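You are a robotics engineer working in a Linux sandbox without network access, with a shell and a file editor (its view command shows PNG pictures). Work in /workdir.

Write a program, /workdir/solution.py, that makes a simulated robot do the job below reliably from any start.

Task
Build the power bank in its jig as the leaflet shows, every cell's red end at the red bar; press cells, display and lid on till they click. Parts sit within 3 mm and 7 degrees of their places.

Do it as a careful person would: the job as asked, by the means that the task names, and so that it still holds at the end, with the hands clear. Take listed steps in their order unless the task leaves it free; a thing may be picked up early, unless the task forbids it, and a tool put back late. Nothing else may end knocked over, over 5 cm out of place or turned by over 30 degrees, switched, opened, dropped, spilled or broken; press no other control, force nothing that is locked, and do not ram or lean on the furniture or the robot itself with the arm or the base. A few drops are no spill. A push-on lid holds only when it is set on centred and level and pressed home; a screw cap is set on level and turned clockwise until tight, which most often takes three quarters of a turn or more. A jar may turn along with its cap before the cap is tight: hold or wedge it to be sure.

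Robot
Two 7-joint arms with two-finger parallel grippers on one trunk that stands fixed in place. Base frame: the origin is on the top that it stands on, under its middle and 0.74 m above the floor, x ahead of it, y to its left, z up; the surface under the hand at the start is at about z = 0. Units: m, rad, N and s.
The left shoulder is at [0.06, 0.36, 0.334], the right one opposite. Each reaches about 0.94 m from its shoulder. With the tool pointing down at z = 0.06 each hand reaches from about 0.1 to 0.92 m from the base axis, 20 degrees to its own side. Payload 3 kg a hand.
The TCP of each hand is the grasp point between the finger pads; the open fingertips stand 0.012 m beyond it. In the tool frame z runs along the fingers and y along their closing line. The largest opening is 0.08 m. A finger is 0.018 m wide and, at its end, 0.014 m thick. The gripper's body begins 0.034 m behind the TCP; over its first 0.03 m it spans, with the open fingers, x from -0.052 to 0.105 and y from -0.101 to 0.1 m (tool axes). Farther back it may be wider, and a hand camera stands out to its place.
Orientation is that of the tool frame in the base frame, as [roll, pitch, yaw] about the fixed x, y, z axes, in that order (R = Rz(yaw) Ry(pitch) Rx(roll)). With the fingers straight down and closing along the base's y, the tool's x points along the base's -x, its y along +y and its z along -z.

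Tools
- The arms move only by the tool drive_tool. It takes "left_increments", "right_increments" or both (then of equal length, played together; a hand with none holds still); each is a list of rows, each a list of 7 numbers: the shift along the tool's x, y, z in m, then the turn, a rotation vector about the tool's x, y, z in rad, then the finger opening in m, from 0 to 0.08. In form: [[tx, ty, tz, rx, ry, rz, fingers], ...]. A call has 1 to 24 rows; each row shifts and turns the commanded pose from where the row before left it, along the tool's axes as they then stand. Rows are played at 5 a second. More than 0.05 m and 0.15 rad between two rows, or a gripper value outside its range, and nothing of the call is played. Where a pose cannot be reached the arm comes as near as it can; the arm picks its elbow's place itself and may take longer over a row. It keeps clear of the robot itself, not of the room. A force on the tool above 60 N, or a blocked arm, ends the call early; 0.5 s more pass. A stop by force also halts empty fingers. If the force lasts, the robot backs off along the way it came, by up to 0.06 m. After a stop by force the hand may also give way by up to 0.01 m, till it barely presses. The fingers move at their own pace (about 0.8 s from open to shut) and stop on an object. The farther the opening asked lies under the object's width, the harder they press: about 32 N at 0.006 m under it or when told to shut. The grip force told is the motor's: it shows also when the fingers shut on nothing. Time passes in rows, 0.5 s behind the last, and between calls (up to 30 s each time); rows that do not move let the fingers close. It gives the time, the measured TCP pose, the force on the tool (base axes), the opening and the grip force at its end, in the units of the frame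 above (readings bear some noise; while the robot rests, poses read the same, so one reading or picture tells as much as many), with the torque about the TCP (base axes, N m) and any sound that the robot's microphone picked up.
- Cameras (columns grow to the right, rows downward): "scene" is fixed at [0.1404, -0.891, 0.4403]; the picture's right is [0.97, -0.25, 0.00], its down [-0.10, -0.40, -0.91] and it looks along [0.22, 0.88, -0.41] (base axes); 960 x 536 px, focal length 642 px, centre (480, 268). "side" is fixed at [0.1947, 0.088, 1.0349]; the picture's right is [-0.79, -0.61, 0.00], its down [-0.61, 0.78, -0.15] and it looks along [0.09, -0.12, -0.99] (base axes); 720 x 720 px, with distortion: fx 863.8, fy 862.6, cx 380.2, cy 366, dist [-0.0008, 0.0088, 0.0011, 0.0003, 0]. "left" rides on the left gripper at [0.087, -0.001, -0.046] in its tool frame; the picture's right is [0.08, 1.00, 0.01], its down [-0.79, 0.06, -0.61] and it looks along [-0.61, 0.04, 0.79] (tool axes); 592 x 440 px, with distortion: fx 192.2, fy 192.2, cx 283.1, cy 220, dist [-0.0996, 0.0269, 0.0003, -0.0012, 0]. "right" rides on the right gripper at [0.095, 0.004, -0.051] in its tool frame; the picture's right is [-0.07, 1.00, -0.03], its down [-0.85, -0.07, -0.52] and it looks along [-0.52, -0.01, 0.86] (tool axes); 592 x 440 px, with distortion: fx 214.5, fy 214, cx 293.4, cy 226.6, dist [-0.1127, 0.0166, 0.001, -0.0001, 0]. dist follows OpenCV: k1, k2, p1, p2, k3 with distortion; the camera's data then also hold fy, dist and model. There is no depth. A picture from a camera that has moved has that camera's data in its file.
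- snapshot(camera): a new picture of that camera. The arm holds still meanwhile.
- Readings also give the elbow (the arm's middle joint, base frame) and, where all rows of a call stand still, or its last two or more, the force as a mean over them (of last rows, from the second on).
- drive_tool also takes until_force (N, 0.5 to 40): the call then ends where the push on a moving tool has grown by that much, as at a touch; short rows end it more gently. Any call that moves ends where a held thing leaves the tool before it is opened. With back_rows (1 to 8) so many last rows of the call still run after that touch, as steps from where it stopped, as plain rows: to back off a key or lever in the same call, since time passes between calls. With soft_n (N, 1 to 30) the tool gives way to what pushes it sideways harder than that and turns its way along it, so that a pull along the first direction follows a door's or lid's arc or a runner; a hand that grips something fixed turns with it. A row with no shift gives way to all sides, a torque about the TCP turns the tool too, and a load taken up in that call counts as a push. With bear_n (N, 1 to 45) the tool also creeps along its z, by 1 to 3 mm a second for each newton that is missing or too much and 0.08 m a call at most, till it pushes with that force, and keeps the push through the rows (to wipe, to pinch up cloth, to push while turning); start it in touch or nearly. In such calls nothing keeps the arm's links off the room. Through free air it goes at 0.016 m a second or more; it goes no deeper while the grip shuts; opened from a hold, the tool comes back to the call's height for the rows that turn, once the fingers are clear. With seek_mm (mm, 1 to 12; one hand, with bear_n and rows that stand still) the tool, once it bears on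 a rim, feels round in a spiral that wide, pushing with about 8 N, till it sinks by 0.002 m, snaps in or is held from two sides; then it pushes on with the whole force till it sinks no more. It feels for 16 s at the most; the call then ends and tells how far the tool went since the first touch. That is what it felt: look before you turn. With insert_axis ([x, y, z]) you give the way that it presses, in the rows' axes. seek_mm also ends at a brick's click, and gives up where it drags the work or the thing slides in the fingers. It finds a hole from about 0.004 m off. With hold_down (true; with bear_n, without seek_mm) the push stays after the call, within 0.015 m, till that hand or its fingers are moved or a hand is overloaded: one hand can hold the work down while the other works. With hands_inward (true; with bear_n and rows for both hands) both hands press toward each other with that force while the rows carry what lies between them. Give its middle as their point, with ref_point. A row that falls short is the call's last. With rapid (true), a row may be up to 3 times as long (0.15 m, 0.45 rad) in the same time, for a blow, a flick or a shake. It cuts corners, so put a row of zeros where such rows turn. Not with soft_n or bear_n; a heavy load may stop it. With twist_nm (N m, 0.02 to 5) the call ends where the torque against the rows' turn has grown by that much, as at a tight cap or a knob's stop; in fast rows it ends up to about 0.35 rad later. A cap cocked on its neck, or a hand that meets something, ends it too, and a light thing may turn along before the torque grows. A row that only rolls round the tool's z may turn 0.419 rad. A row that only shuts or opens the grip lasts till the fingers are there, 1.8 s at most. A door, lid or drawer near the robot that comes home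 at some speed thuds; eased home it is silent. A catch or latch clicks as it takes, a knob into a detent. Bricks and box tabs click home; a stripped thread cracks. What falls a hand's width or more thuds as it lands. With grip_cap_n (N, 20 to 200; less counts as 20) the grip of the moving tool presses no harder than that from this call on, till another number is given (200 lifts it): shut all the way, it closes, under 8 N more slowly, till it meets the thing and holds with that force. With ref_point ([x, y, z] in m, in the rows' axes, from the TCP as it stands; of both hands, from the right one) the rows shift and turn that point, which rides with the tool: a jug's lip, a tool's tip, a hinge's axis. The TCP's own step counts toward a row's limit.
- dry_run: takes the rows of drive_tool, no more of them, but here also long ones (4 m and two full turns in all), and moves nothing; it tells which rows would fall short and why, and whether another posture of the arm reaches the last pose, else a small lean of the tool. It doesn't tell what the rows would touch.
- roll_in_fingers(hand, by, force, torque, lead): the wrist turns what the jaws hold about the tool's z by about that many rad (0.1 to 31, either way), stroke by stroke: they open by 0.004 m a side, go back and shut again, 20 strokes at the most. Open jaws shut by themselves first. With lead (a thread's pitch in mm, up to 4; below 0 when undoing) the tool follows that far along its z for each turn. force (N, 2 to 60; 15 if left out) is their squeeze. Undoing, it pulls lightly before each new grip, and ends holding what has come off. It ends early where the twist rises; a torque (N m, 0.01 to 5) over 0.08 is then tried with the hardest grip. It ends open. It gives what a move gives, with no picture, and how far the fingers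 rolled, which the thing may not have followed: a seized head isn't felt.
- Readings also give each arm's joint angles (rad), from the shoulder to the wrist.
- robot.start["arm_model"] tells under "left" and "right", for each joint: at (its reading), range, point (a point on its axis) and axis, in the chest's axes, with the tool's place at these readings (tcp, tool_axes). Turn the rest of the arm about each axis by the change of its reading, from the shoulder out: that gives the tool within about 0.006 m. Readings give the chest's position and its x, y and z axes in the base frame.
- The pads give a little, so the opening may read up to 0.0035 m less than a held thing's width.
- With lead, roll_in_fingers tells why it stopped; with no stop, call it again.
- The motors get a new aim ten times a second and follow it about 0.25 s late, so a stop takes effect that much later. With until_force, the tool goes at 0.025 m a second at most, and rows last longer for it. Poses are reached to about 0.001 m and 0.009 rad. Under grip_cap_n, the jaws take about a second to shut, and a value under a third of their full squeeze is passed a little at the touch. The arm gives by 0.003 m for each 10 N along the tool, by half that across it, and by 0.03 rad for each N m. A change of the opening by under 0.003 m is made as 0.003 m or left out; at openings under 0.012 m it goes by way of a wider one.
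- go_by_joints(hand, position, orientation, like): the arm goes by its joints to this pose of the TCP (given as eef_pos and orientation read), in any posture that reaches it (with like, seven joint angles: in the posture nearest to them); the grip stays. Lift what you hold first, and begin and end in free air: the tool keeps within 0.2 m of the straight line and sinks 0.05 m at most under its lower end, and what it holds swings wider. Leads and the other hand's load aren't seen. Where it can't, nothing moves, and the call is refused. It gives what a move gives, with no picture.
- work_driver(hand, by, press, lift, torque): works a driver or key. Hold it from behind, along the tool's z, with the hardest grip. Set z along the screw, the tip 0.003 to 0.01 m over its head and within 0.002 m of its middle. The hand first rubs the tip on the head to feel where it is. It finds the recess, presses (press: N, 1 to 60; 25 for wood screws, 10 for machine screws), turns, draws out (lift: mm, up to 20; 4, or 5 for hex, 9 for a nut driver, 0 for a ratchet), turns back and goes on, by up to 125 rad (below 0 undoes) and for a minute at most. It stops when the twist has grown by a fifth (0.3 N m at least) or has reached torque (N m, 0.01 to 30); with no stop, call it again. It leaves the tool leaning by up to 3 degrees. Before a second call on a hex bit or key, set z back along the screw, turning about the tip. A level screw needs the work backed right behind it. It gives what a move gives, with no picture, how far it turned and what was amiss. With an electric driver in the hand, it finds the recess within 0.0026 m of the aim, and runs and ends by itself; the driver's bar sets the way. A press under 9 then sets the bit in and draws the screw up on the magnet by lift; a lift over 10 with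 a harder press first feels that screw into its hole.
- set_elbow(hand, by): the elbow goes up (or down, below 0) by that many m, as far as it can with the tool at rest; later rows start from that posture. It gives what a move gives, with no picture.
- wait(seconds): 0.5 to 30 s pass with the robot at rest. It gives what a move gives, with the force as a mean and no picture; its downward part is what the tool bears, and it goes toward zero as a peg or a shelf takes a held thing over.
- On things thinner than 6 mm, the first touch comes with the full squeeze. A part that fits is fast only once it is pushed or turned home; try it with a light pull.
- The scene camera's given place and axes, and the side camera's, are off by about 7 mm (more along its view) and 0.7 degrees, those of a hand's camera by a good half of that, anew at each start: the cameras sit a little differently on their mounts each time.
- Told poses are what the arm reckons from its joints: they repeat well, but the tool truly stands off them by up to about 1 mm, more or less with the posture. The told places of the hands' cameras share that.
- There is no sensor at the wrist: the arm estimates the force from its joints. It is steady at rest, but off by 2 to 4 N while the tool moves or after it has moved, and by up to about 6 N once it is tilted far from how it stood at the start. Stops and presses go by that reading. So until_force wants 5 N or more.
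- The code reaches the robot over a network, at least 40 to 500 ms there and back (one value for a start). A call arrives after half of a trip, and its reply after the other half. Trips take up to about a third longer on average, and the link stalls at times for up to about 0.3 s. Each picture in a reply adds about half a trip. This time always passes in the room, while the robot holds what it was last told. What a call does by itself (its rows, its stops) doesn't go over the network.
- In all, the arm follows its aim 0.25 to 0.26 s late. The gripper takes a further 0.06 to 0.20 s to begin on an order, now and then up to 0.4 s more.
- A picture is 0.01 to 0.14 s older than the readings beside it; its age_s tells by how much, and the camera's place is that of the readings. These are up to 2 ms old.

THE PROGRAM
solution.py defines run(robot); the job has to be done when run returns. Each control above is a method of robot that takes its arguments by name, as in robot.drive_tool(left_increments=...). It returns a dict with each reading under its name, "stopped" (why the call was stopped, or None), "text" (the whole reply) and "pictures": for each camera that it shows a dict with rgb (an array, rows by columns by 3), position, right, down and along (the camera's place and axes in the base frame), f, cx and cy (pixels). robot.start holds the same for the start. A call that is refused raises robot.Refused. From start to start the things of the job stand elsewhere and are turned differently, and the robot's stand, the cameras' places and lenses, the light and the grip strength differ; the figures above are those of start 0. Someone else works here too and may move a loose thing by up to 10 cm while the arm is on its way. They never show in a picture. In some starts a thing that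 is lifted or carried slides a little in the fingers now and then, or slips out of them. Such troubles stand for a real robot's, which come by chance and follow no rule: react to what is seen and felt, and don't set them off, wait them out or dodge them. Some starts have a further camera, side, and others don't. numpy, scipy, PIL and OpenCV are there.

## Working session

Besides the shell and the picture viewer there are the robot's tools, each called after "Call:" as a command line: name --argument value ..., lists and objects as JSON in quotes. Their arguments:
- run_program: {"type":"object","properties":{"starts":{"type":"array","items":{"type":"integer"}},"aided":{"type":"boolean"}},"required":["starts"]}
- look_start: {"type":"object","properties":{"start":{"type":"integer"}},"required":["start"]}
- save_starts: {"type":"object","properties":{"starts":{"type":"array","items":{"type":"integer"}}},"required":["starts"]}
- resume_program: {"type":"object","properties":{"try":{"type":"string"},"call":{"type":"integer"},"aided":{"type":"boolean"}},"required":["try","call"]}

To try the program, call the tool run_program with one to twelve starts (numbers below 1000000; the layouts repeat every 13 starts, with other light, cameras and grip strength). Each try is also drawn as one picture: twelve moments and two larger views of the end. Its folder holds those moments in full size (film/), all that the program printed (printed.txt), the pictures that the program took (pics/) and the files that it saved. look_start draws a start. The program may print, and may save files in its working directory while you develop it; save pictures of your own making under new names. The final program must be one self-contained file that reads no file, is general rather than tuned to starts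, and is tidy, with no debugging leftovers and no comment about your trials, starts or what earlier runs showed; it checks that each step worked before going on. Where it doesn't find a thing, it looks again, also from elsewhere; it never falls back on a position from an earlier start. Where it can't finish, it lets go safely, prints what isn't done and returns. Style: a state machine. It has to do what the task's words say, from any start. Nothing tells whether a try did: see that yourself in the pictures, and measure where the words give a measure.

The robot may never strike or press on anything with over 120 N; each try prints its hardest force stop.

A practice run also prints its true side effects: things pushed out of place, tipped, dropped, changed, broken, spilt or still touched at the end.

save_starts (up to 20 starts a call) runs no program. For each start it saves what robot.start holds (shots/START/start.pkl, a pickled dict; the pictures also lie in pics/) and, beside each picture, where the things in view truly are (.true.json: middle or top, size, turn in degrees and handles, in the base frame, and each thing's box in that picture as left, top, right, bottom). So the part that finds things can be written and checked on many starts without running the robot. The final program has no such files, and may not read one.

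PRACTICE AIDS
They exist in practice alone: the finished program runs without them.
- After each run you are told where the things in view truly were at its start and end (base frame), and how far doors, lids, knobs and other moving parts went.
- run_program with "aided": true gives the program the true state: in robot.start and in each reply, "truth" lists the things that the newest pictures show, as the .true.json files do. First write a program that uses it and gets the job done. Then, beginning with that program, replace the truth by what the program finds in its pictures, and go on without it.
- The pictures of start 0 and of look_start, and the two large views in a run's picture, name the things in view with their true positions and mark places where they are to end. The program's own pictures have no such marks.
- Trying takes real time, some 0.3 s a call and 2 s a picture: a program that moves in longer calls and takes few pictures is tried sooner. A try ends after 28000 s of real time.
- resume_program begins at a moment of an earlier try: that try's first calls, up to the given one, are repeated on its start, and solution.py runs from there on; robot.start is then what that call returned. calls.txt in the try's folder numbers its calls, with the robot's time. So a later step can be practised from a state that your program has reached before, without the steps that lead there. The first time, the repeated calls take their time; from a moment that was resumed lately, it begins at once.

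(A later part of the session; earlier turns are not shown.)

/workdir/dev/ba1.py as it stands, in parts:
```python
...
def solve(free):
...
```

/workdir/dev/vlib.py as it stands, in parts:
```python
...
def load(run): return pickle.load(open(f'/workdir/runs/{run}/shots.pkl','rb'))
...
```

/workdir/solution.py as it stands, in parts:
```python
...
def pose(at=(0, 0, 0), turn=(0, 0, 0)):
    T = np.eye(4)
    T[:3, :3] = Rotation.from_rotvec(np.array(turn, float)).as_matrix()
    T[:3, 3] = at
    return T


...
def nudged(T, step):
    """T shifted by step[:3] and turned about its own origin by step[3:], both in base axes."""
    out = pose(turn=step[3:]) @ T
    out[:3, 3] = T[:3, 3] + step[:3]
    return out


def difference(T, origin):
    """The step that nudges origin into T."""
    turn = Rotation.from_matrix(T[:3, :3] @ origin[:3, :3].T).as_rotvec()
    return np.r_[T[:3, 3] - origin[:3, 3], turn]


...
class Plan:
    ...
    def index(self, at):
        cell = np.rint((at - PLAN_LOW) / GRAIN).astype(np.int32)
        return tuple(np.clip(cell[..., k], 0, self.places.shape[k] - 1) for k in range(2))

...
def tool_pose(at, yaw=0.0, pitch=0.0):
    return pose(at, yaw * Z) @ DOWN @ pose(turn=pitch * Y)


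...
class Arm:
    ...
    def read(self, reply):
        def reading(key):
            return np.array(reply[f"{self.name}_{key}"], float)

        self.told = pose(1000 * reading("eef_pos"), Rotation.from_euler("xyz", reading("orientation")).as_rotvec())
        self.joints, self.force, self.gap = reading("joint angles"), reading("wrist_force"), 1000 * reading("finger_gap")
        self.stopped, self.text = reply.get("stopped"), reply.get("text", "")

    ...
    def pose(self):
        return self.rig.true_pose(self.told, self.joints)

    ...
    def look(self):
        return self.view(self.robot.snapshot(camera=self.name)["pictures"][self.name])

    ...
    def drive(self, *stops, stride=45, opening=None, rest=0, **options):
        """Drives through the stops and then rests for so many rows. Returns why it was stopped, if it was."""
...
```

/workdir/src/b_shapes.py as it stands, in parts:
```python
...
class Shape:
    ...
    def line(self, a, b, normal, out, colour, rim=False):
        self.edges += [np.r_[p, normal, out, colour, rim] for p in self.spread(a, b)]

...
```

Call:
run_program --starts '[4]' --aided true

```text
start 4: the program ran to its end; ended at 95 s after 55 calls; force stops 0; side effects: none; picture: runs/007_start4/film.png
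truly, at the start (base frame, m): power bank shell middle [0.461, -0.002, 0.002], turned -88.0 degrees; red contact bar middle [0.491, 0.217, 0.003], turned -91.0 degrees; black contact bar middle [0.449, 0.218, 0.003], turned -91.0 degrees; power bank board middle [0.375, -0.154, 0.007], turned -91.0 degrees; port plate middle [0.238, -0.165, 0.005], turned -1.0 degrees; cell strap middle [0.298, -0.2, 0.003], turned -91.0 degrees; lamp reflector middle [0.218, -0.211, 0.0], turned -79.0 degrees; power button middle [0.23, 0.073, -0.003], turned 102.0 degrees; round cell middle [0.427, 0.36, 0.0], turned -126.0 degrees; round cell middle [0.375, 0.22, 0.004], turned -91.0 degrees; round cell middle [0.374, 0.165, 0.004], turned -91.0 degrees; round cell middle [0.277, 0.347, -0.001], turned -131.0 degrees; round cell middle [0.27, 0.221, 0.004], turned -91.0 degrees; round cell middle [0.269, 0.167, 0.004], turned -91.0 degrees; charge display middle [0.144, -0.16, -0.005], turned 96.0 degrees; power bank lid middle [0.388, -0.332, 0.008], turned 13.0 degrees
truly, at the end (base frame, m): power bank shell middle [0.461, -0.002, 0.002], turned -88.0 degrees; red contact bar middle [0.491, 0.217, 0.003], turned -91.0 degrees; black contact bar middle [0.449, 0.218, 0.003], turned -91.0 degrees; power bank board middle [0.375, -0.154, 0.007], turned -91.0 degrees; port plate middle [0.238, -0.165, 0.005], turned -1.0 degrees; cell strap middle [0.298, -0.2, 0.003], turned -91.0 degrees; lamp reflector middle [0.218, -0.211, 0.0], turned -79.0 degrees; power button middle [0.23, 0.073, -0.003], turned 102.0 degrees; round cell middle [0.427, 0.36, 0.0], turned -126.0 degrees; round cell middle [0.375, 0.22, 0.004], turned -91.0 degrees; round cell middle [0.374, 0.165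, 0.004], turned -91.0 degrees; round cell middle [0.277, 0.347, -0.001], turned -131.0 degrees; round cell middle [0.27, 0.221, 0.004], turned -91.0 degrees; round cell middle [0.269, 0.167, 0.004], turned -91.0 degrees; charge display middle [0.144, -0.16, -0.005], turned 96.0 degrees; power bank lid middle [0.388, -0.332, 0.008], turned 13.0 degrees
 (330, -60, 80) -1.5 1.53
 A 20 [-0.2   0.4  -0.6   2.95  0.8  -0.59] 1.05
 A 12 [ 0.2   0.8   0.3  -4.73 -3.94  0.42] 0.67
 A 6 [ 0.4  -0.4   0.3   2.95  0.81  1.41] 0.71
 A 3 [-0.4  -0.6  -0.4   2.95  0.81  1.41] 0.58
 A 0 [ 0.3   0.8   0.   -5.73 -4.01  0.42] 0.75
 B [ 0.6   0.8  -0.6   2.95  0.8   0.41]
 B [-0.5   0.1   0.6   0.11 -1.59  0.41]
 B [-0.4  -0.3  -0.5  -5.03  0.24 -0.59]
 B [-0.2   0.5   0.3   2.25 -3.44  2.4 ]
   3 [ 0.6  -0.3   0.3  -0.24  3.58 -6.59]
   0 [ 0.5  -0.1   0.1  -0.24  3.58 -6.59]
   -5 [ 0.8  -0.5   0.3  -0.25  3.58 -4.59]
right (280, -80, 80) 1.6 1.68
 A 20 [-0.1   0.5   0.7   2.01 -0.35 -1.41] 0.93
 A 12 [-0.1   0.    0.    2.01 -0.35 -1.41] 0.89
 A 6 [-0.2  -0.1  -0.5   2.01 -0.35 -1.41] 0.6
 A 3 [ 0.7  -0.4  -0.3  -6.11  3.4   5.58] 0.5
 A 0 [-0.6   0.1   0.2  -1.85 -5.65 -3.4 ] 0.49
 B [ 0.2   0.4   0.1   1.96  1.65 -4.41]
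 B [-0.2   0.3   0.3  -1.98 -0.66  6.59]
 B [ 0.    0.1   0.2  -1.99 -0.47  0.59]
 B [-0.8  -0.4  -0.2   7.04 -1.39  0.59]
   3 [ 0.5   0.3   0.   -3.09  3.51 -7.41]
   0 [ 0.5   0.3   0.4  -3.09  3.51 -7.41]
   -5 [ 0.5  -0.1   0.5  -3.09  3.51 -7.41]
right (400, -350, 80) 0.4 1.5
 A 20 [-0.4   0.1   0.4  -0.3  -3.38 -3.41] 1.03
 A 12 [ 0.2   0.2  -0.1   1.16 -1.68  5.59] 0.74
 A 6 [ 0.2   0.2  -0.2  -2.34  6.61 -4.41] 0.87
 A 3 [ 0.2   0.    0.7  -0.68 -2.46  4.59] 0.56
 A 0 [ 0.    0.   -0.6  -0.69 -2.46 -4.41] 0.59
 B [-0.3   0.6   0.5   2.53  3.24 -2.41]
 B [ 0.    0.   -0.1  -5.15 -2.17 -2.41]
 B [ 0.   -0.4   0.    4.48 -1.35  4.6 ]
 B [-0.4   0.4  -0.1   0.68  2.46  4.59]
   3 [-0.1  -0.8   0.2  -1.32  1.61 -4.41]
   0 [ 0.1  -0.6   0.3   0.69  2.46 -4.41]
   -5 [ 0.2  -0.6   0.   -1.32  1.61 -4.41]
clock: 95.4
left_eef_pos: [0.4195, 0.4213, 0.3294]
left_orientation: [-3.14, 0.0, 3.136]
left_wrist_force: [-0.9, -0.2, -0.7]
left_wrist_torque: [-0.02, -0.16, 0.07]
left_finger_gap: 0.0801
left_gripper_force: 0.0
left_joint angles: [-0.417, -0.585, 0.23, 2.628, 0.143, 1.091, -0.297]
left_elbow: [-0.0309, 0.2989, 0.6419]
right_eef_pos: [0.4002, -0.3506, 0.075]
right_orientation: [-3.141, -0.002, -2.746]
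right_wrist_force: [0.9, 1.0, -0.4]
right_wrist_torque: [-0.24, 0.21, 0.17]
right_finger_gap: 0.0801
right_gripper_force: 0.1
right_joint angles: [0.14, 0.061, -0.103, 2.897, 0.037, 0.185, -0.394]
right_elbow: [0.161, -0.3539, 0.645]
right joints allow a turn about the tool's z of: [3.316, -3.316]
chest position: [0.0, -0.0001, 0.334]
chest axes: [[1.0, 0.0, 0.0], [0.0, 1.0, 0.0], [0.0, 0.0, 1.0]]
```

```bash
cd /workdir && cat > dev/x4.py <<'E'

import time,pickle
def run(robot):
    A={n:Arm(robot,n) for n in('left','right')}
    for a in A.values():
        p=a.pose[:3,3]; a.drive(tool_pose((p[0],p[1],max(p[2],320))),tool_pose((420,p[1],330)),tool_pose((420,420*a.side,330)))
    a=A['right']; T=tool_pose((300,-60,80),0.6); a.drive(T,rest=2); L=[]
    def go(tag,d,**k):
        a.drive(nudged(T,np.array(d,float)),rest=1,**k); L.append((tag,np.array(d,float),difference(a.told,T),a.joints,a.force))
    for ax,step in ((5,0.002),(3,0.002),(0,0.25),(1,0.25),(2,0.25)):
        for k in list(range(1,13))+list(range(11,-13,-1))+list(range(-11,1)):
            d=np.zeros(6); d[ax]=k*step; go(ax,d)
    rng=np.random.default_rng(0)
    for k in range(30):
        a.drive(nudged(T,np.r_[0,0,20,0,0,0]))
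        go(6,np.r_[rng.uniform(-1,1,3)*(k>=6),0,0,0],stride=5)
    pickle.dump(L,open('L.pkl','wb'))
E
cat src/*.py dev/x4.py > solution.py
```

```text
(no output)
```

Call:
run_program --starts '[4]' --aided true

```text
start 4: the program ran to its end; ended at 361 s after 303 calls; force stops 0; side effects: none; picture: runs/008_start4/film.png
truly, at the start (base frame, m): power bank shell middle [0.461, -0.002, 0.002], turned -88.0 degrees; red contact bar middle [0.491, 0.217, 0.003], turned -91.0 degrees; black contact bar middle [0.449, 0.218, 0.003], turned -91.0 degrees; power bank board middle [0.375, -0.154, 0.007], turned -91.0 degrees; port plate middle [0.238, -0.165, 0.005], turned -1.0 degrees; cell strap middle [0.298, -0.2, 0.003], turned -91.0 degrees; lamp reflector middle [0.218, -0.211, 0.0], turned -79.0 degrees; power button middle [0.23, 0.073, -0.003], turned 102.0 degrees; round cell middle [0.427, 0.36, 0.0], turned -126.0 degrees; round cell middle [0.375, 0.22, 0.004], turned -91.0 degrees; round cell middle [0.374, 0.165, 0.004], turned -91.0 degrees; round cell middle [0.277, 0.347, -0.001], turned -131.0 degrees; round cell middle [0.27, 0.221, 0.004], turned -91.0 degrees; round cell middle [0.269, 0.167, 0.004], turned -91.0 degrees; charge display middle [0.144, -0.16, -0.005], turned 96.0 degrees; power bank lid middle [0.388, -0.332, 0.008], turned 13.0 degrees
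truly, at the end (base frame, m): power bank shell middle [0.461, -0.002, 0.002], turned -88.0 degrees; red contact bar middle [0.491, 0.217, 0.003], turned -91.0 degrees; black contact bar middle [0.449, 0.218, 0.003], turned -91.0 degrees; power bank board middle [0.375, -0.154, 0.007], turned -91.0 degrees; port plate middle [0.238, -0.165, 0.005], turned -1.0 degrees; cell strap middle [0.298, -0.2, 0.003], turned -91.0 degrees; lamp reflector middle [0.218, -0.211, 0.0], turned -79.0 degrees; power button middle [0.23, 0.073, -0.003], turned 102.0 degrees; round cell middle [0.427, 0.36, 0.0], turned -126.0 degrees; round cell middle [0.375, 0.22, 0.004], turned -91.0 degrees; round cell middle [0.374, 0.165, 0.004], turned -91.0 degrees; round cell middle [0.277, 0.347, -0.001], turned -131.0 degrees; round cell middle [0.27, 0.221, 0.004], turned -91.0 degrees; round cell middle [0.269, 0.167, 0.004], turned -91.0 degrees; charge display middle [0.144, -0.16, -0.005], turned 96.0 degrees; power bank lid middle [0.388, -0.332, 0.008], turned 13.0 degrees
```

```bash
cd /workdir && python - <<'E'
import pickle,numpy as np,glob
np.set_printoptions(precision=1, suppress=True, linewidth=260)
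L=pickle.load(open(sorted(glob.glob('runs/*/L.pkl'))[-1],'rb'))
k=np.r_[1,1,1,1e3,1e3,1e3]
for ax in (5,3,0,1,2):
    R=[l for l in L if l[0]==ax]; print('axis',ax)
    print(' '.join(f'{(l[1]*k)[ax]:g}:{(l[2]*k)[ax]:.1f}' for l in R))
    print('others ptp',np.ptp([l[2]*k for l in R],axis=0))
for l in L:
    if l[0]==6: print(l[1][:3],l[2]*k,(l[2]-l[1])[:3])
E
```

```text
axis 5
2:1.6 4:1.6 6:3.6 8:2.6 10:12.6 12:10.6 14:10.6 16:10.6 18:10.6 20:21.6 22:19.6 24:19.6 22:19.6 20:19.6 18:19.6 16:19.6 14:10.6 12:10.6 10:10.6 8:10.6 6:2.6 4:2.6 2:2.6 0:2.6 -2:2.6 -4:-6.4 -6:-6.4 -8:-6.4 -10:-6.4 -12:-15.4 -14:-15.4 -16:-15.4 -18:-15.4 -20:-15.4 -22:-23.4 -24:-23.4 -22:-23.4 -20:-23.4 -18:-13.4 -16:-15.4 -14:-15.4 -12:-15.4 -10:-15.4 -8:-6.4 -6:-6.4 -4:-6.4 -2:-6.4 0:1.6
others ptp [ 0.   0.   0.4  0.   0.1 45. ]
axis 3
2:3.0 4:3.0 6:3.0 8:3.0 10:13.6 12:13.6 14:13.6 16:13.6 18:13.6 20:21.3 22:21.3 24:21.3 22:21.3 20:21.3 18:21.3 16:21.3 14:12.7 12:12.7 10:12.7 8:12.7 6:6.9 4:6.9 2:6.9 0:6.9 -2:-1.8 -4:-1.8 -6:-1.8 -8:-1.8 -10:-8.3 -12:-9.9 -14:-9.9 -16:-9.9 -18:-16.8 -20:-16.8 -22:-16.8 -24:-16.8 -22:-16.8 -20:-16.8 -18:-16.8 -16:-16.8 -14:-8.3 -12:-9.9 -10:-9.9 -8:-9.9 -6:-9.9 -4:-2.6 -2:-2.6 0:-2.6
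others ptp [ 0.3  0.3  1.  38.1  6.7  1.1]
axis 0
0.25:-0.2 0.5:-0.2 0.75:0.8 1:0.8 1.25:0.8 1.5:0.8 1.75:1.6 2:1.5 2.25:1.5 2.5:1.5 2.75:1.5 3:2.9 2.75:2.9 2.5:2.1 2.25:2.1 2:2.1 1.75:1.1 1.5:1.2 1.25:1.1 1:1.2 0.75:1.2 0.5:0.2 0.25:0.2 0:0.2 -0.25:0.3 -0.5:-0.4 -0.75:-0.5 -1:-0.5 -1.25:-1.2 -1.5:-1.2 -1.75:-1.2 -2:-1.2 -2.25:-1.2 -2.5:-2.4 -2.75:-2.3 -3:-2.3 -2.75:-2.3 -2.5:-2.3 -2.25:-2.3 -2:-2.3 -1.75:-1.4 -1.5:-1.4 -1.25:-1.4 -1:-1.4 -0.75:-0.5 -0.5:-0.6 -0.25:-0.6 0:-0.6
others ptp [5.3 1.4 0.8 0.  0.  0. ]
axis 1
0.25:0.3 0.5:0.3 0.75:1.1 1:1.1 1.25:1.1 1.5:2.1 1.75:2.1 2:2.1 2.25:2.1 2.5:2.1 2.75:3.2 3:3.2 2.75:3.2 2.5:3.2 2.25:3.2 2:2.1 1.75:2.1 1.5:2.1 1.25:2.1 1:1.1 0.75:1.1 0.5:1.1 0.25:1.1 0:1.1 -0.25:0.4 -0.5:0.4 -0.75:0.4 -1:-0.4 -1.25:-0.4 -1.5:-0.4 -1.75:-0.4 -2:-1.2 -2.25:-1.2 -2.5:-1.2 -2.75:-2.3 -3:-2.3 -2.75:-2.3 -2.5:-2.3 -2.25:-1.2 -2:-1.2 -1.75:-1.2 -1.5:-1.2 -1.25:-1.2 -1:-0.2 -0.75:-0.2 -0.5:-0.2 -0.25:-0.2 0:0.8
others ptp [1.4 5.5 0.6 0.  0.  0. ]
axis 2
0.25:0.3 0.5:1.3 0.75:1.2 1:1.2 1.25:1.2 1.5:1.2 1.75:2.0 2:2.0 2.25:2.0 2.5:2.0 2.75:2.0 3:3.1 2.75:3.1 2.5:3.1 2.25:2.0 2:2.0 1.75:2.0 1.5:2.0 1.25:2.0 1:1.0 0.75:1.1 0.5:1.1 0.25:1.1 0:1.1 -0.25:0.7 -0.5:0.7 -0.75:0.7 -1:-0.7 -1.25:-0.7 -1.5:-0.7 -1.75:-0.7 -2:-0.7 -2.25:-1.6 -2.5:-1.6 -2.75:-1.6 -3:-1.6 -2.75:-1.6 -2.5:-1.6 -2.25:-1.6 -2:-0.6 -1.75:-0.7 -1.5:-0.7 -1.25:-0.7 -1:-0.7 -0.75:0.2 -0.5:0.2 -0.25:0.2 0:0.2
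others ptp [1.  0.4 4.7 0.  0.  0. ]
[ 0. -0. -0.] [-0.1  0.7  0.5 -2.6  3.1  2.6] [-0.1  0.7  0.5]
[-0.  0.  0.] [-0.6  0.7  0.2 -2.6  3.1  2.6] [-0.6  0.7  0.2]
[0. 0. 0.] [-0.3  0.5  0.4 -2.6  3.1  2.6] [-0.3  0.5  0.4]
[ 0.  0. -0.] [ 0.   0.5  0.8 -2.6  3.1  2.6] [0.  0.5 0.8]
[ 0. -0.  0.] [-0.3  0.6  0.3 -2.6  3.1  2.6] [-0.3  0.6  0.3]
[-0.  0.  0.] [-0.5  0.4  0.5 -2.6  3.1  2.6] [-0.5  0.4  0.5]
[-0.4 -0.2 -0.9] [-0.5  0.4 -0.5 -2.6  3.1  2.6] [-0.1  0.6  0.4]
[-0.8  0.3  0.3] [-1.3  1.2  0.6 -2.6  3.1  2.6] [-0.5  0.9  0.3]
[ 0.2 -0.2  1. ] [ 0.3 -0.3  1.2 -2.6  3.1  2.6] [ 0.1 -0.1  0.2]
[1.  0.4 0.3] [ 1.1  0.5  0.4 -2.6  3.1  2.6] [0.1 0.1 0.1]
[ 0.4 -0.2 -0.7] [ 0.2 -0.1 -0.1 -1.2  2.8  2.6] [-0.2  0.1  0.6]
[ 0.4  0.1 -0.4] [ 0.2  0.1 -0.1 -1.2  2.8  2.6] [-0.2  0.   0.3]
[-0.   0.8  0.9] [-0.2  0.9  1.1 -1.2  2.8  2.6] [-0.2  0.1  0.2]
[-0.3  0.1 -0.4] [-0.4  0.4 -0.2 -1.2  2.8  2.6] [-0.1  0.3  0.2]
[ 0.2 -0.3 -0.2] [ 0.3  0.2  0.2 -1.2  2.8  2.6] [0.1 0.5 0.4]
[ 0.8 -0.5  0.2] [ 0.4 -0.1  0.9 -1.2  2.8  2.6] [-0.4  0.4  0.7]
[-0.8  0.7  0.6] [-0.9  1.4  1.2 -1.2  2.8  2.6] [-0.1  0.7  0.6]
[-0.5  0.8 -0.9] [-0.9  1.5 -0.5 -1.2  2.8  2.6] [-0.4  0.7  0.4]
[-0.3 -0.7 -0.1] [-0.1 -0.2  0.  -1.2  2.8  2.6] [0.2 0.5 0.1]
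[ 0.6 -0.5 -0.9] [ 0.4  0.6 -0.2 -1.2  2.8  2.6] [-0.2  1.1  0.7]
[-0.2 -0.6 -0.8] [-0.2  0.1 -0.7 -1.8  3.6  1.6] [-0.   0.7  0.1]
[ 0.2 -0.4  0.3] [ 0.1  0.1  0.3 -1.8  3.6  1.6] [-0.1  0.5 -0. ]
[-0.6  0.9 -0.3] [-0.6  1.2 -0.3 -1.8  3.6  1.6] [ 0.   0.3 -0. ]
[-0.8  0.3  0.9] [-1.2  1.   0.9 -1.8  3.6  1.6] [-0.4  0.7  0. ]
[-0.1  0.9 -0. ] [-0.2  1.9 -0.1 -1.8  3.6  1.6] [-0.1  1.  -0.1]
[-0.1  0.2  1. ] [-0.3  1.4  0.5 -1.8  3.6  1.6] [-0.2  1.2 -0.5]
[ 0.9 -0.1  0.5] [ 1.1  1.6  0.2 -1.8  3.6  1.6] [ 0.2  1.7 -0.3]
[-0.   0.1  0.6] [-0.2  0.9 -0.1 -2.8  3.   1.6] [-0.2  0.8 -0.7]
[-0.2  0.5  0.4] [-0.1  1.  -0.5 -2.8  3.   1.6] [ 0.1  0.5 -0.9]
[ 0.9 -0.8  0.5] [ 1.4  0.2 -0.2 -2.8  3.   1.6] [ 0.5  1.  -0.7]
```

```bash
cd /workdir && python - <<'E'
import pickle,numpy as np,glob,cv2
L=pickle.load(open(sorted(glob.glob('runs/*/L.pkl'))[-1],'rb'))
im=np.full((900,1700,3),255,np.uint8)
for ax in range(3):
    y0=150+300*ax
    for g in range(-3,4): cv2.line(im,(0,y0-42*g),(1700,y0-42*g),(220,220,220) if g else (120,120,120))
    for k,c in ((1,(255,0,0)),(2,(0,0,255))):
        cv2.polylines(im,[np.array([(10+6*i,y0-42*l[k][ax]) for i,l in enumerate(L)]).astype(np.int32)],False,c,1,cv2.LINE_AA)
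cv2.imwrite('v/a.png',im)
np.set_printoptions(precision=2, suppress=True, linewidth=260)
for l in L[96:120]: print(l[1][:3],l[2][:3],(1000*(l[3]-L[96][3])).round().astype(int),l[4])
E
```

```text
[0.25 0.   0.  ] [-0.2  0.3  0.8] [0 0 0 0 0 0 0] [-0.7  0.2 -1.4]
[0.5 0.  0. ] [-0.2  0.3  0.8] [0 0 0 0 0 0 0] [-0.8  0.3 -1.4]
[0.75 0.   0.  ] [0.8 0.8 0.6] [-2  2 -2 -2 -1  2  0] [-0.8 -0.2 -1.5]
[1. 0. 0.] [0.8 0.8 0.6] [-2  2 -2 -2 -1  2  0] [-0.7 -0.3 -1.5]
[1.25 0.   0.  ] [0.8 0.8 0.6] [-2  2 -2 -2 -1  2  0] [-0.7 -0.2 -1.5]
[1.5 0.  0. ] [0.8 0.8 0.6] [-2  2 -2 -2 -1  2  0] [-0.6 -0.3 -1.6]
[1.75 0.   0.  ] [1.6 0.8 0.8] [-2  4 -2 -5 -3  4  0] [-0.9  0.  -1. ]
[2. 0. 0.] [1.5 0.8 0.8] [-2  4 -2 -5 -3  2  0] [-0.8 -0.1 -1. ]
[2.25 0.   0.  ] [1.5 0.8 0.8] [-2  4 -2 -5 -3  2  0] [-0.9  0.1 -1. ]
[2.5 0.  0. ] [1.5 0.8 0.8] [-2  4 -2 -5 -3  2  0] [-0.8  0.  -1.1]
[2.75 0.   0.  ] [1.5 0.8 0.8] [-2  4 -2 -5 -3  2  0] [-0.9  0.1 -1.1]
[3. 0. 0.] [2.9 1.  0.5] [-2  6 -4 -7 -5  4  0] [-0.7 -0.3 -0.9]
[2.75 0.   0.  ] [2.9 1.  0.6] [-2  6 -4 -7 -5  4  0] [-0.7 -0.2 -0.9]
[2.5 0.  0. ] [2.1 0.8 0.8] [-2  6 -4 -5 -5  2  0] [-0.2  0.1 -0.5]
[2.25 0.   0.  ] [2.1 0.8 0.8] [-2  6 -4 -5 -5  2  0] [-0.1  0.  -0.3]
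[2. 0. 0.] [2.1 0.8 0.8] [-2  6 -4 -5 -5  2  0] [-0.2 -0.1 -0.3]
[1.75 0.   0.  ] [1.1 0.4 0.6] [-2  4 -2 -4 -3  2  0] [ 0.1 -0.7 -0.5]
[1.5 0.  0. ] [1.2 0.4 0.6] [-2  4 -2 -4 -3  2  0] [ 0.1 -0.7 -0.6]
[1.25 0.   0.  ] [1.1 0.4 0.6] [-2  4 -2 -4 -3  2  0] [ 0.1 -0.7 -0.5]
[1. 0. 0.] [1.2 0.4 0.6] [-2  4 -2 -4 -3  2  0] [ 0.1 -0.8 -0.4]
[0.75 0.   0.  ] [1.2 0.4 0.6] [-2  4 -2 -4 -3  2  0] [ 0.1 -0.8 -0.5]
[0.5 0.  0. ] [0.2 0.2 0.5] [ 0  2 -2  0 -3  0  1] [ 0.  -1.1  0. ]
[0.25 0.   0.  ] [0.2 0.2 0.5] [ 0  2 -2  0 -3  0  1] [-0.1 -0.9  0. ]
[0. 0. 0.] [0.2 0.2 0.5] [ 0  2 -2  0 -3  0  1] [ 0. -1.  0.]
```

View /workdir/v/a.png

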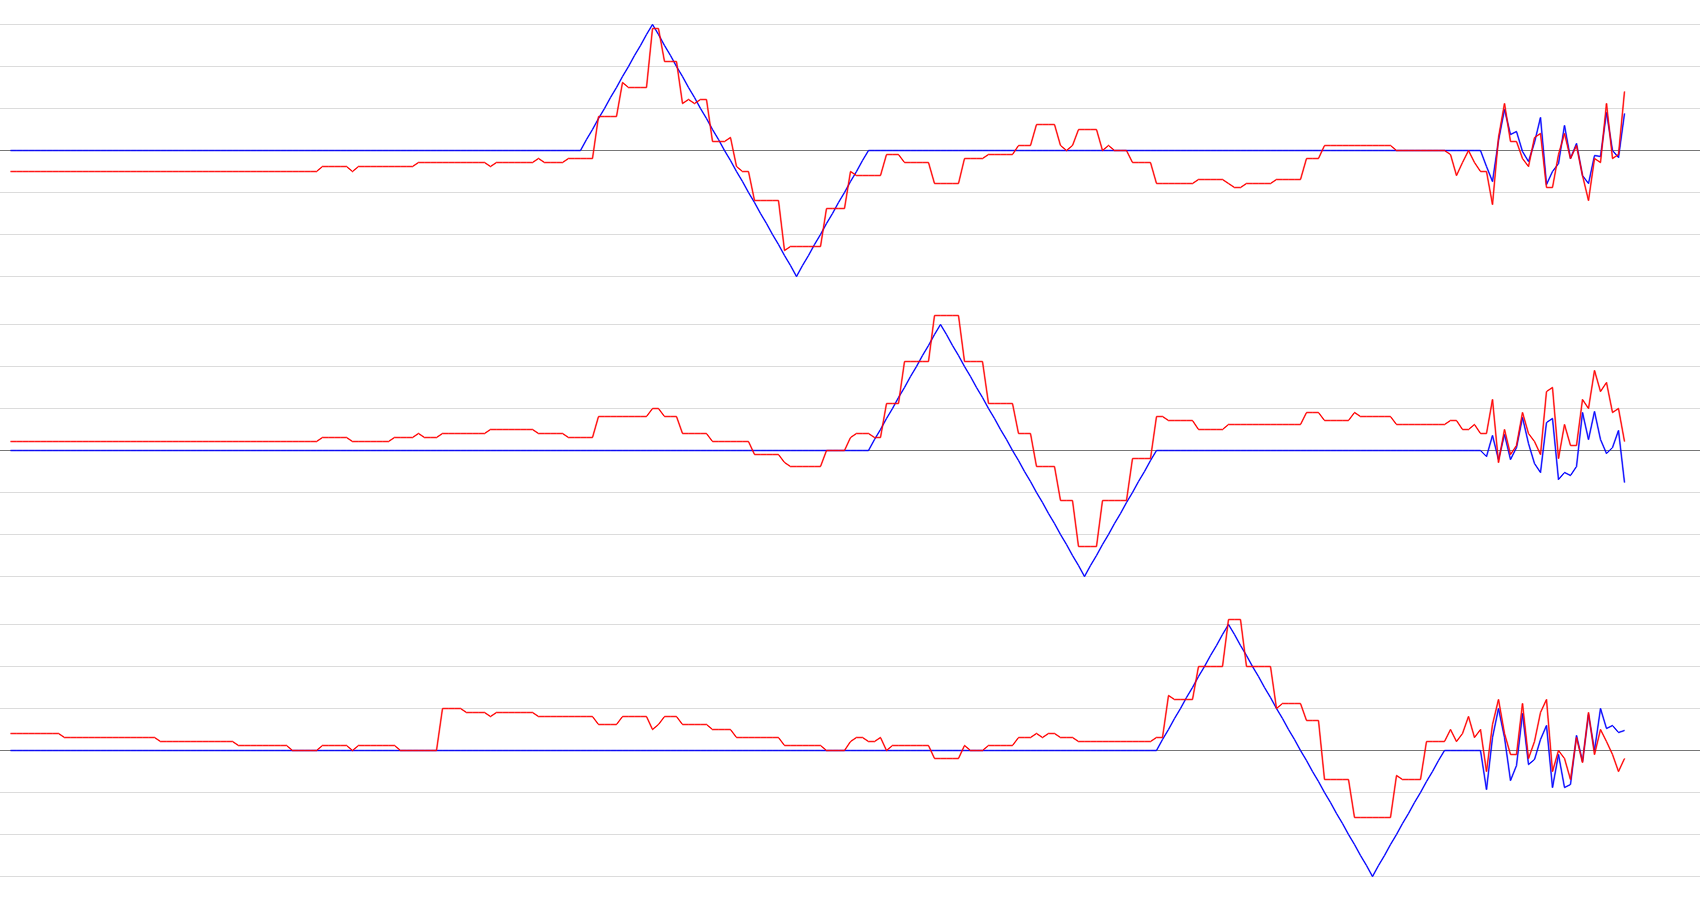

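```bash
cd /workdir && cat > dev/x4.py <<'E'

import time,pickle
np.set_printoptions(precision=2, suppress=True, linewidth=250)
def run(robot):
    A={n:Arm(robot,n) for n in('left','right')}
    for a in A.values():
        p=a.pose[:3,3]; a.drive(tool_pose((p[0],p[1],max(p[2],320))),tool_pose((420,p[1],330)),tool_pose((420,420*a.side,330)))
    a=A['right']; T=tool_pose((300,-60,80),0.6); a.drive(T,rest=2); out=open('o.txt','w')
    def go(rows):
        a.read(robot.drive_tool(right_increments=[[r[0]/1000,r[1]/1000,r[2]/1000,0,0,0,0.08] for r in rows])); return difference(a.told,T)[:3]
    O=(0,0,0)
    print('tiny',[go([(0,0,-0.04)]*24) for k in range(5)],[go([(0,0,0.04)]*24) for k in range(5)],file=out)
    print('still',np.array([go([O]*3) for k in range(6)]).T,file=out)
    for name,rows in (('1x10',[(0,0,-10),O,(0,0,10),O]),('2x5',[(0,0,-10),O]+[(0,0,5)]*2+[O]),('4x2.5',[(0,0,-10),O]+[(0,0,2.5)]*4+[O]),('4x2.5 rest5',[(0,0,-10),O]+[(0,0,2.5)]*4+[O]*5),('10x1',[(0,0,-10),O]+[(0,0,1)]*10+[O]),('1x2.5',[(0,0,-2.5),O,(0,0,2.5),O])):
        print(name,np.array([go(rows) for k in range(14)]).T,sep='\n',file=out)
    print('descent',np.array([go([(0,0,2.5),O])+Z*2.5*(k+1) for k in range(14)]).T,sep='\n',file=out)
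    print('ascent',np.array([go([(0,0,-2.5),O])+Z*2.5*(13-k) for k in range(14)]).T,sep='\n',file=out)
    out.close()
E
cat src/*.py dev/x4.py > solution.py
```

```text
(no output)
```

Call:
run_program --starts '[4]' --aided true

```text
start 4: the program ran to its end; ended at 288 s after 131 calls; force stops 0; side effects: none; picture: runs/009_start4/film.png
truly, at the start (base frame, m): power bank shell middle [0.461, -0.002, 0.002], turned -88.0 degrees; red contact bar middle [0.491, 0.217, 0.003], turned -91.0 degrees; black contact bar middle [0.449, 0.218, 0.003], turned -91.0 degrees; power bank board middle [0.375, -0.154, 0.007], turned -91.0 degrees; port plate middle [0.238, -0.165, 0.005], turned -1.0 degrees; cell strap middle [0.298, -0.2, 0.003], turned -91.0 degrees; lamp reflector middle [0.218, -0.211, 0.0], turned -79.0 degrees; power button middle [0.23, 0.073, -0.003], turned 102.0 degrees; round cell middle [0.427, 0.36, 0.0], turned -126.0 degrees; round cell middle [0.375, 0.22, 0.004], turned -91.0 degrees; round cell middle [0.374, 0.165, 0.004], turned -91.0 degrees; round cell middle [0.277, 0.347, -0.001], turned -131.0 degrees; round cell middle [0.27, 0.221, 0.004], turned -91.0 degrees; round cell middle [0.269, 0.167, 0.004], turned -91.0 degrees; charge display middle [0.144, -0.16, -0.005], turned 96.0 degrees; power bank lid middle [0.388, -0.332, 0.008], turned 13.0 degrees
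truly, at the end (base frame, m): power bank shell middle [0.461, -0.002, 0.002], turned -88.0 degrees; red contact bar middle [0.491, 0.217, 0.003], turned -91.0 degrees; black contact bar middle [0.449, 0.218, 0.003], turned -91.0 degrees; power bank board middle [0.375, -0.154, 0.007], turned -91.0 degrees; port plate middle [0.238, -0.165, 0.005], turned -1.0 degrees; cell strap middle [0.298, -0.2, 0.003], turned -91.0 degrees; lamp reflector middle [0.218, -0.211, 0.0], turned -79.0 degrees; power button middle [0.23, 0.073, -0.003], turned 102.0 degrees; round cell middle [0.427, 0.36, 0.0], turned -126.0 degrees; round cell middle [0.375, 0.22, 0.004], turned -91.0 degrees; round cell middle [0.374, 0.165, 0.004], turned -91.0 degrees; round cell middle [0.277, 0.347, -0.001], turned -131.0 degrees; round cell middle [0.27, 0.221, 0.004], turned -91.0 degrees; round cell middle [0.269, 0.167, 0.004], turned -91.0 degrees; charge display middle [0.144, -0.16, -0.005], turned 96.0 degrees; power bank lid middle [0.388, -0.332, 0.008], turned 13.0 degrees
```

```bash
cd /workdir && cat $(ls runs/*/o.txt | tail -1)
```

```text
tiny [array([-0.2,  0.5,  0.6]), array([-0.2,  0.5,  0.6]), array([-0.2,  0.5,  0.6]), array([-0.2,  0.5,  0.6]), array([-0.2,  0.5,  0.6])] [array([-0.2,  0.5,  0.6]), array([-0.2,  0.5,  0.6]), array([-0.2,  0.5,  0.6]), array([-0.2,  0.5,  0.6]), array([-0.2,  0.5,  0.6])]
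still [[-0.2 -0.2 -0.2 -0.2 -0.2 -0.2]
 [ 0.5  0.5  0.5  0.5  0.5  0.5]
 [ 0.6  0.6  0.6  0.6  0.6  0.6]]
1x10
[[-0.4 -0.3 -0.5 -0.6 -0.4 -0.4 -0.4 -0.3 -0.2 -0.4 -0.1  0.2 -0.8 -0.3]
 [ 0.3  0.4  0.6  0.6  0.2  0.2  0.4  0.2  0.4  0.8  0.5  0.7  0.3  0.3]
 [ 0.1  0.6  0.4  0.5  0.4  0.4  0.3  0.4  0.3  0.7  0.4  0.5  0.7  0.6]]
2x5
[[-0.4 -0.4 -0.4 -0.4 -0.4 -0.3 -0.5 -0.4 -0.5 -0.6 -0.4 -0.7 -0.6 -0.7]
 [ 0.5  0.7  0.7  0.6  0.4  0.3  0.2  0.3  0.3  0.4  0.5  0.3  0.6  0.7]
 [ 0.5  0.4  0.8  0.8  0.5  0.7  0.5  0.9  1.   0.4  0.7  1.1  0.3  0.8]]
4x2.5
[[-0.7 -0.5 -0.6 -0.5 -0.6 -0.3 -0.3 -0.4 -0.3 -0.3 -0.3  0.2  0.1 -0.3]
 [ 0.8  0.4  0.4  0.5  0.6  0.3  0.4  0.2  0.3  0.1  0.1  0.5  0.6  0.3]
 [ 1.   0.5  0.7  1.   0.3  0.6  0.9  0.2  0.7  0.8  0.5  0.6  0.4  0.3]]
4x2.5 rest5
[[-0.3 -0.4 -0.2  0.   0.   0.1  0.2 -0.1 -0.1  0.   0.2 -0.3 -0.3 -0.4]
 [ 0.4  0.4  0.7  0.5  0.4  0.4  0.4  0.5  0.2  0.3  0.1  0.7  0.5  0.4]
 [ 0.5  0.8  0.7  0.8  0.4  0.5  0.4  0.7  0.6  0.2  0.7  0.5  0.7  0.7]]
10x1
[[ 0.  -0.1 -0.2 -0.3 -0.3  0.1 -0.1 -0.2 -0.2 -0.2  0.  -0.3  0.1 -0.3]
 [ 0.8  0.4  0.2  0.5  0.1  0.6  0.3  0.3  0.2  0.1  0.3  0.5  0.4  0.3]
 [ 0.6  0.9  0.6  0.9  0.6  0.8  0.6  0.9  0.6  0.9  1.   0.5  0.3  0.3]]
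1x2.5
[[-0.4  0.2  0.2  0.1  0.1 -0.2 -0.2 -0.3 -0.4 -0.4 -0.4 -0.4 -0.5 -0.2]
 [ 0.3  0.5  0.4  0.3  0.1  0.9  0.8  0.6  0.6  0.5  0.3  0.2  0.1 -0.2]
 [ 0.8  0.7  0.7  0.6  0.6  0.5  0.4  0.6  0.5  0.5  0.8  0.7  0.6  0.5]]
descent
[[-0.6 -0.2 -0.3 -0.3 -0.3 -0.3 -0.2 -0.2  0.  -0.1  0.2  0.2  0.   0. ]
 [ 0.6  0.6  0.6  0.3  0.4  0.4  0.5  0.7  0.3  0.5  0.2  0.4  0.2  0.2]
 [ 0.3  0.8  0.9  0.4  0.5  0.7  0.9  0.4  1.1  0.8  0.6  0.5  0.9  0.9]]
ascent
[[ 0.1 -0.1  0.   0.  -0.1 -0.5 -0.5 -0.2 -0.6 -0.3 -0.3 -0.3 -0.5 -0.3]
 [ 0.1  0.3  0.   0.1  0.1  0.3  0.1  0.4  0.2  0.4  0.3  0.3  0.3  0.3]
 [ 0.1  0.8  0.2  0.1  0.1  0.1  0.3  0.6  0.5  0.   0.5  0.5  0.   0.1]]
```

```bash
cd /workdir
python - <<'E'
p='/workdir/dev/x4.py'; s=open(p).read()
s=s[:s.index("    print('tiny'")]+'''    L=[]
    for k in range(24):
        e=go([(0,0,-10),O]+[(0,0,2.5)]*4+[O]*2); v=a.look(); L.append((e,v.told,v.raw,v.focus,v.centre,v.lens))
    pickle.dump(L,open('L.pkl','wb'))
'''
open(p,'w').write(s)
E
cat src/*.py dev/x4.py > solution.py
```

```text
(no output)
```

Call:
run_program --starts '[4]' --aided true

```text
start 4: the program ran to its end; ended at 73 s after 51 calls; force stops 0; side effects: none; picture: runs/010_start4/film.png
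truly, at the start (base frame, m): power bank shell middle [0.461, -0.002, 0.002], turned -88.0 degrees; red contact bar middle [0.491, 0.217, 0.003], turned -91.0 degrees; black contact bar middle [0.449, 0.218, 0.003], turned -91.0 degrees; power bank board middle [0.375, -0.154, 0.007], turned -91.0 degrees; port plate middle [0.238, -0.165, 0.005], turned -1.0 degrees; cell strap middle [0.298, -0.2, 0.003], turned -91.0 degrees; lamp reflector middle [0.218, -0.211, 0.0], turned -79.0 degrees; power button middle [0.23, 0.073, -0.003], turned 102.0 degrees; round cell middle [0.427, 0.36, 0.0], turned -126.0 degrees; round cell middle [0.375, 0.22, 0.004], turned -91.0 degrees; round cell middle [0.374, 0.165, 0.004], turned -91.0 degrees; round cell middle [0.277, 0.347, -0.001], turned -131.0 degrees; round cell middle [0.27, 0.221, 0.004], turned -91.0 degrees; round cell middle [0.269, 0.167, 0.004], turned -91.0 degrees; charge display middle [0.144, -0.16, -0.005], turned 96.0 degrees; power bank lid middle [0.388, -0.332, 0.008], turned 13.0 degrees
truly, at the end (base frame, m): power bank shell middle [0.461, -0.002, 0.002], turned -88.0 degrees; red contact bar middle [0.491, 0.217, 0.003], turned -91.0 degrees; black contact bar middle [0.449, 0.218, 0.003], turned -91.0 degrees; power bank board middle [0.375, -0.154, 0.007], turned -91.0 degrees; port plate middle [0.238, -0.165, 0.005], turned -1.0 degrees; cell strap middle [0.298, -0.2, 0.003], turned -91.0 degrees; lamp reflector middle [0.218, -0.211, 0.0], turned -79.0 degrees; power button middle [0.23, 0.073, -0.003], turned 102.0 degrees; round cell middle [0.427, 0.36, 0.0], turned -126.0 degrees; round cell middle [0.375, 0.22, 0.004], turned -91.0 degrees; round cell middle [0.374, 0.165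, 0.004], turned -91.0 degrees; round cell middle [0.277, 0.347, -0.001], turned -131.0 degrees; round cell middle [0.27, 0.221, 0.004], turned -91.0 degrees; round cell middle [0.269, 0.167, 0.004], turned -91.0 degrees; charge display middle [0.144, -0.16, -0.005], turned 96.0 degrees; power bank lid middle [0.388, -0.332, 0.008], turned 13.0 degrees
```

```bash
cd /workdir && python - <<'E'
import pickle,numpy as np,glob,cv2
from scipy.spatial.transform import Rotation as R
np.set_printoptions(precision=2, suppress=True, linewidth=260)
L=pickle.load(open(sorted(glob.glob('runs/*/L.pkl'))[-1],'rb'))
e0,T0,im0,f,c,d=L[0]; K=np.array([[f[0],0,c[0]],[0,f[1],c[1]],[0,0,1]]); g0=cv2.cvtColor(im0,cv2.COLOR_RGB2GRAY)
p0=cv2.goodFeaturesToTrack(g0,600,0.01,5); r=np.c_[cv2.undistortPoints(p0,K,d)[:,0],np.ones(len(p0))]@T0[:3,:3].T
P=T0[:3,3]+r*(-T0[2,3]/r[:,2:3]); ok=(r[:,2]<-0.5)
fl=np.array([cv2.calcOpticalFlowPyrLK(g0,cv2.cvtColor(l[2],cv2.COLOR_RGB2GRAY),p0,None,winSize=(15,15),criteria=(3,50,1e-4))[0][:,0] for l in L])
ok&=fl.std(0).max(1)>0.08; print(ok.sum())
A=[]
for l,p in zip(L,fl):
    Ti=np.linalg.inv(T0); _,rv,tv=cv2.solvePnP(P[ok],p[ok].astype(float),K,d,cv2.Rodrigues(Ti[:3,:3])[0],Ti[:3,3].copy(),True)
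    Rm=cv2.Rodrigues(rv)[0]; eye=-Rm.T@tv.ravel()
    A.append(np.r_[l[0]-e0,l[1][:3,3]-T0[:3,3],eye-T0[:3,3],1000*R.from_matrix(l[1][:3,:3]@T0[:3,:3].T).as_rotvec(),1000*R.from_matrix(Rm.T@T0[:3,:3].T).as_rotvec()])
A=np.array(A); print(A[:12]); print(A.std(0)); print((A[:,:3]-A[:,6:9]).std(0),(A[:,3:6]-A[:,6:9]).std(0))
E
```

```text
208
[[ 0.    0.    0.    0.    0.    0.    0.19  0.43  0.62  0.    0.    0.   -2.42  2.46 -0.54]
 [-0.1   0.    0.1  -0.1   0.    0.1   0.15  0.32  0.7  -0.04 -0.03  0.   -2.09  2.24 -0.43]
 [ 0.4  -0.2  -0.1   0.2   0.    0.    0.42  0.41  0.64 -0.11  0.04  0.   -2.43  2.51 -0.56]
 [ 0.2   0.    0.    0.1   0.2   0.2   0.54 -4.79  5.84 -0.04 -0.03  0.   28.26 16.15  6.13]
 [ 0.2  -0.1  -0.2   0.    0.1  -0.1  -0.31  2.44  0.16 -0.08  0.04 -0.03 -6.31 -0.54 -4.83]
 [ 0.2  -0.2   0.    0.   -0.1   0.1   0.16  0.42  0.68 -0.08 -0.   -0.05 -2.39  2.26 -0.82]
 [ 0.2   0.    0.2   0.    0.1   0.3  -0.2   2.92  0.6  -0.04 -0.03  0.   -7.17  0.18 -6.28]
 [ 0.    0.2  -0.5  -0.2   0.3  -0.4   0.16  0.75  0.42  0.04 -0.05 -0.   -2.73  3.23 -0.3 ]
 [ 0.2   0.    0.3   0.    0.2   0.4  -0.36  2.88  0.75  0.05 -0.   -0.1  -6.96 -0.46 -6.07]
 [ 0.4  -0.2  -0.4   0.2   0.   -0.3  -0.17  2.68  0.04  0.03 -0.   -0.03 -6.81 -0.18 -5.61]
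 [-0.3   0.4  -0.3  -0.3   0.5  -0.3  -0.04 -0.02  0.95 -0.08 -0.   -0.05  0.82  4.16  1.66]
 [-0.1   0.3   0.   -0.2   0.4   0.   -0.4   2.86  0.18 -0.08 -0.   -0.09 -6.34 -0.25 -5.72]]
[0.19 0.2  0.2  0.14 0.2  0.2  0.38 1.76 1.11 0.12 0.1  0.11 7.11 3.51 3.66]
[0.39 1.77 1.08] [0.37 1.77 1.06]
```

```bash
cd /workdir && python - <<'E'
import pickle,numpy as np,glob,cv2
from scipy.spatial.transform import Rotation as R
np.set_printoptions(precision=2, suppress=True, linewidth=260)
L=pickle.load(open(sorted(glob.glob('runs/*/L.pkl'))[-1],'rb'))
e0,T0,im0,f,c,d=L[0]; K=np.array([[f[0],0,c[0]],[0,f[1],c[1]],[0,0,1]]); g0=cv2.cvtColor(im0,cv2.COLOR_RGB2GRAY)
p0=cv2.goodFeaturesToTrack(g0,600,0.01,5); r=np.c_[cv2.undistortPoints(p0,K,d)[:,0],np.ones(len(p0))]@T0[:3,:3].T
P=T0[:3,3]+r*(-T0[2,3]/r[:,2:3]); ok=(r[:,2]<-0.5)
fl=np.array([cv2.calcOpticalFlowPyrLK(g0,cv2.cvtColor(l[2],cv2.COLOR_RGB2GRAY),p0,None,winSize=(15,15),maxLevel=0,criteria=(3,50,1e-4))[0][:,0] for l in L])
ok&=(fl.std(0).max(1)>0.08)&(fl.std(0).max(1)<1); print(ok.sum())
def pr(s):
    Rm=R.from_rotvec(s[3:]/1000).as_matrix()@T0[:3,:3]; return cv2.projectPoints((P[ok]-T0[:3,3]-s[:3])@Rm,np.zeros(3),np.zeros(3),K,d)[0].ravel()
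J=np.array([(pr(0.01*s)-pr(0*s))/0.01 for s in np.eye(6)]).T
A=[]
for l,p in zip(L,fl):
    y=(p-p0[:,0])[ok].ravel(); w=np.ones(len(y))
    for k in range(10): x=np.linalg.solve(J.T*w@J,J.T*w@y); w=1/(1+((J@x-y)/0.05)**2)
    A.append(np.r_[l[0]-e0,l[1][:3,3]-T0[:3,3],x[:3],1000*R.from_matrix(l[1][:3,:3]@T0[:3,:3].T).as_rotvec(),x[3:]])
A=np.array(A); A-=A.mean(0); print(A[:12]); print(A.std(0)); print((A[:,:3]-A[:,6:9]).std(0),(A[:,3:6]-A[:,6:9]).std(0),(A[:,3:6]-A[:,:3]).std(0))
E
```

```text
191
[[-0.17 -0.12  0.11  0.01 -0.25  0.05 -0.06 -0.35 -0.1  -0.02  0.05 -0.03  0.5  -0.52  0.23]
 [-0.27 -0.12  0.21 -0.09 -0.25  0.15 -0.08 -0.36  0.1  -0.06  0.02 -0.03  0.28 -0.32  0.12]
 [ 0.23 -0.32  0.01  0.21 -0.25  0.05  0.22 -0.31 -0.   -0.13  0.09 -0.03  0.14 -0.11  0.14]
 [ 0.03 -0.12  0.11  0.11 -0.05  0.25  0.05 -0.22  0.04 -0.06  0.02 -0.03  0.8  -0.53  0.41]
 [ 0.03 -0.22 -0.09  0.01 -0.15 -0.05 -0.02 -0.03  0.1  -0.1   0.09 -0.06 -0.59  0.31 -0.14]
 [ 0.03 -0.32  0.11  0.01 -0.35  0.15  0.01 -0.41  0.   -0.1   0.05 -0.08  0.38 -0.37  0.13]
 [ 0.03 -0.12  0.31  0.01 -0.15  0.35  0.01  0.08  0.57 -0.06  0.02 -0.03 -0.83  0.83 -0.27]
 [-0.17  0.08 -0.39 -0.19  0.05 -0.35 -0.18 -0.07 -0.54  0.03  0.   -0.03  0.84 -0.59  0.33]
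 [ 0.03 -0.12  0.41  0.01 -0.05  0.45  0.06  0.06  0.51  0.04  0.05 -0.13 -0.23  0.11 -0.31]
 [ 0.23 -0.32 -0.29  0.21 -0.25 -0.25  0.23 -0.09 -0.2   0.01  0.05 -0.06 -0.5   0.32 -0.33]
 [-0.47  0.28 -0.19 -0.29  0.25 -0.25 -0.3   0.06 -0.38 -0.1   0.05 -0.08  0.71 -0.3   0.43]
 [-0.27  0.18  0.11 -0.19  0.15  0.05 -0.17  0.24  0.16 -0.1   0.05 -0.12 -0.41  0.32 -0.32]]
[0.19 0.2  0.2  0.14 0.2  0.2  0.14 0.21 0.27 0.12 0.1  0.11 0.53 0.4  0.25]
[0.08 0.15 0.14] [0.04 0.13 0.14] [0.09 0.07 0.06]
```

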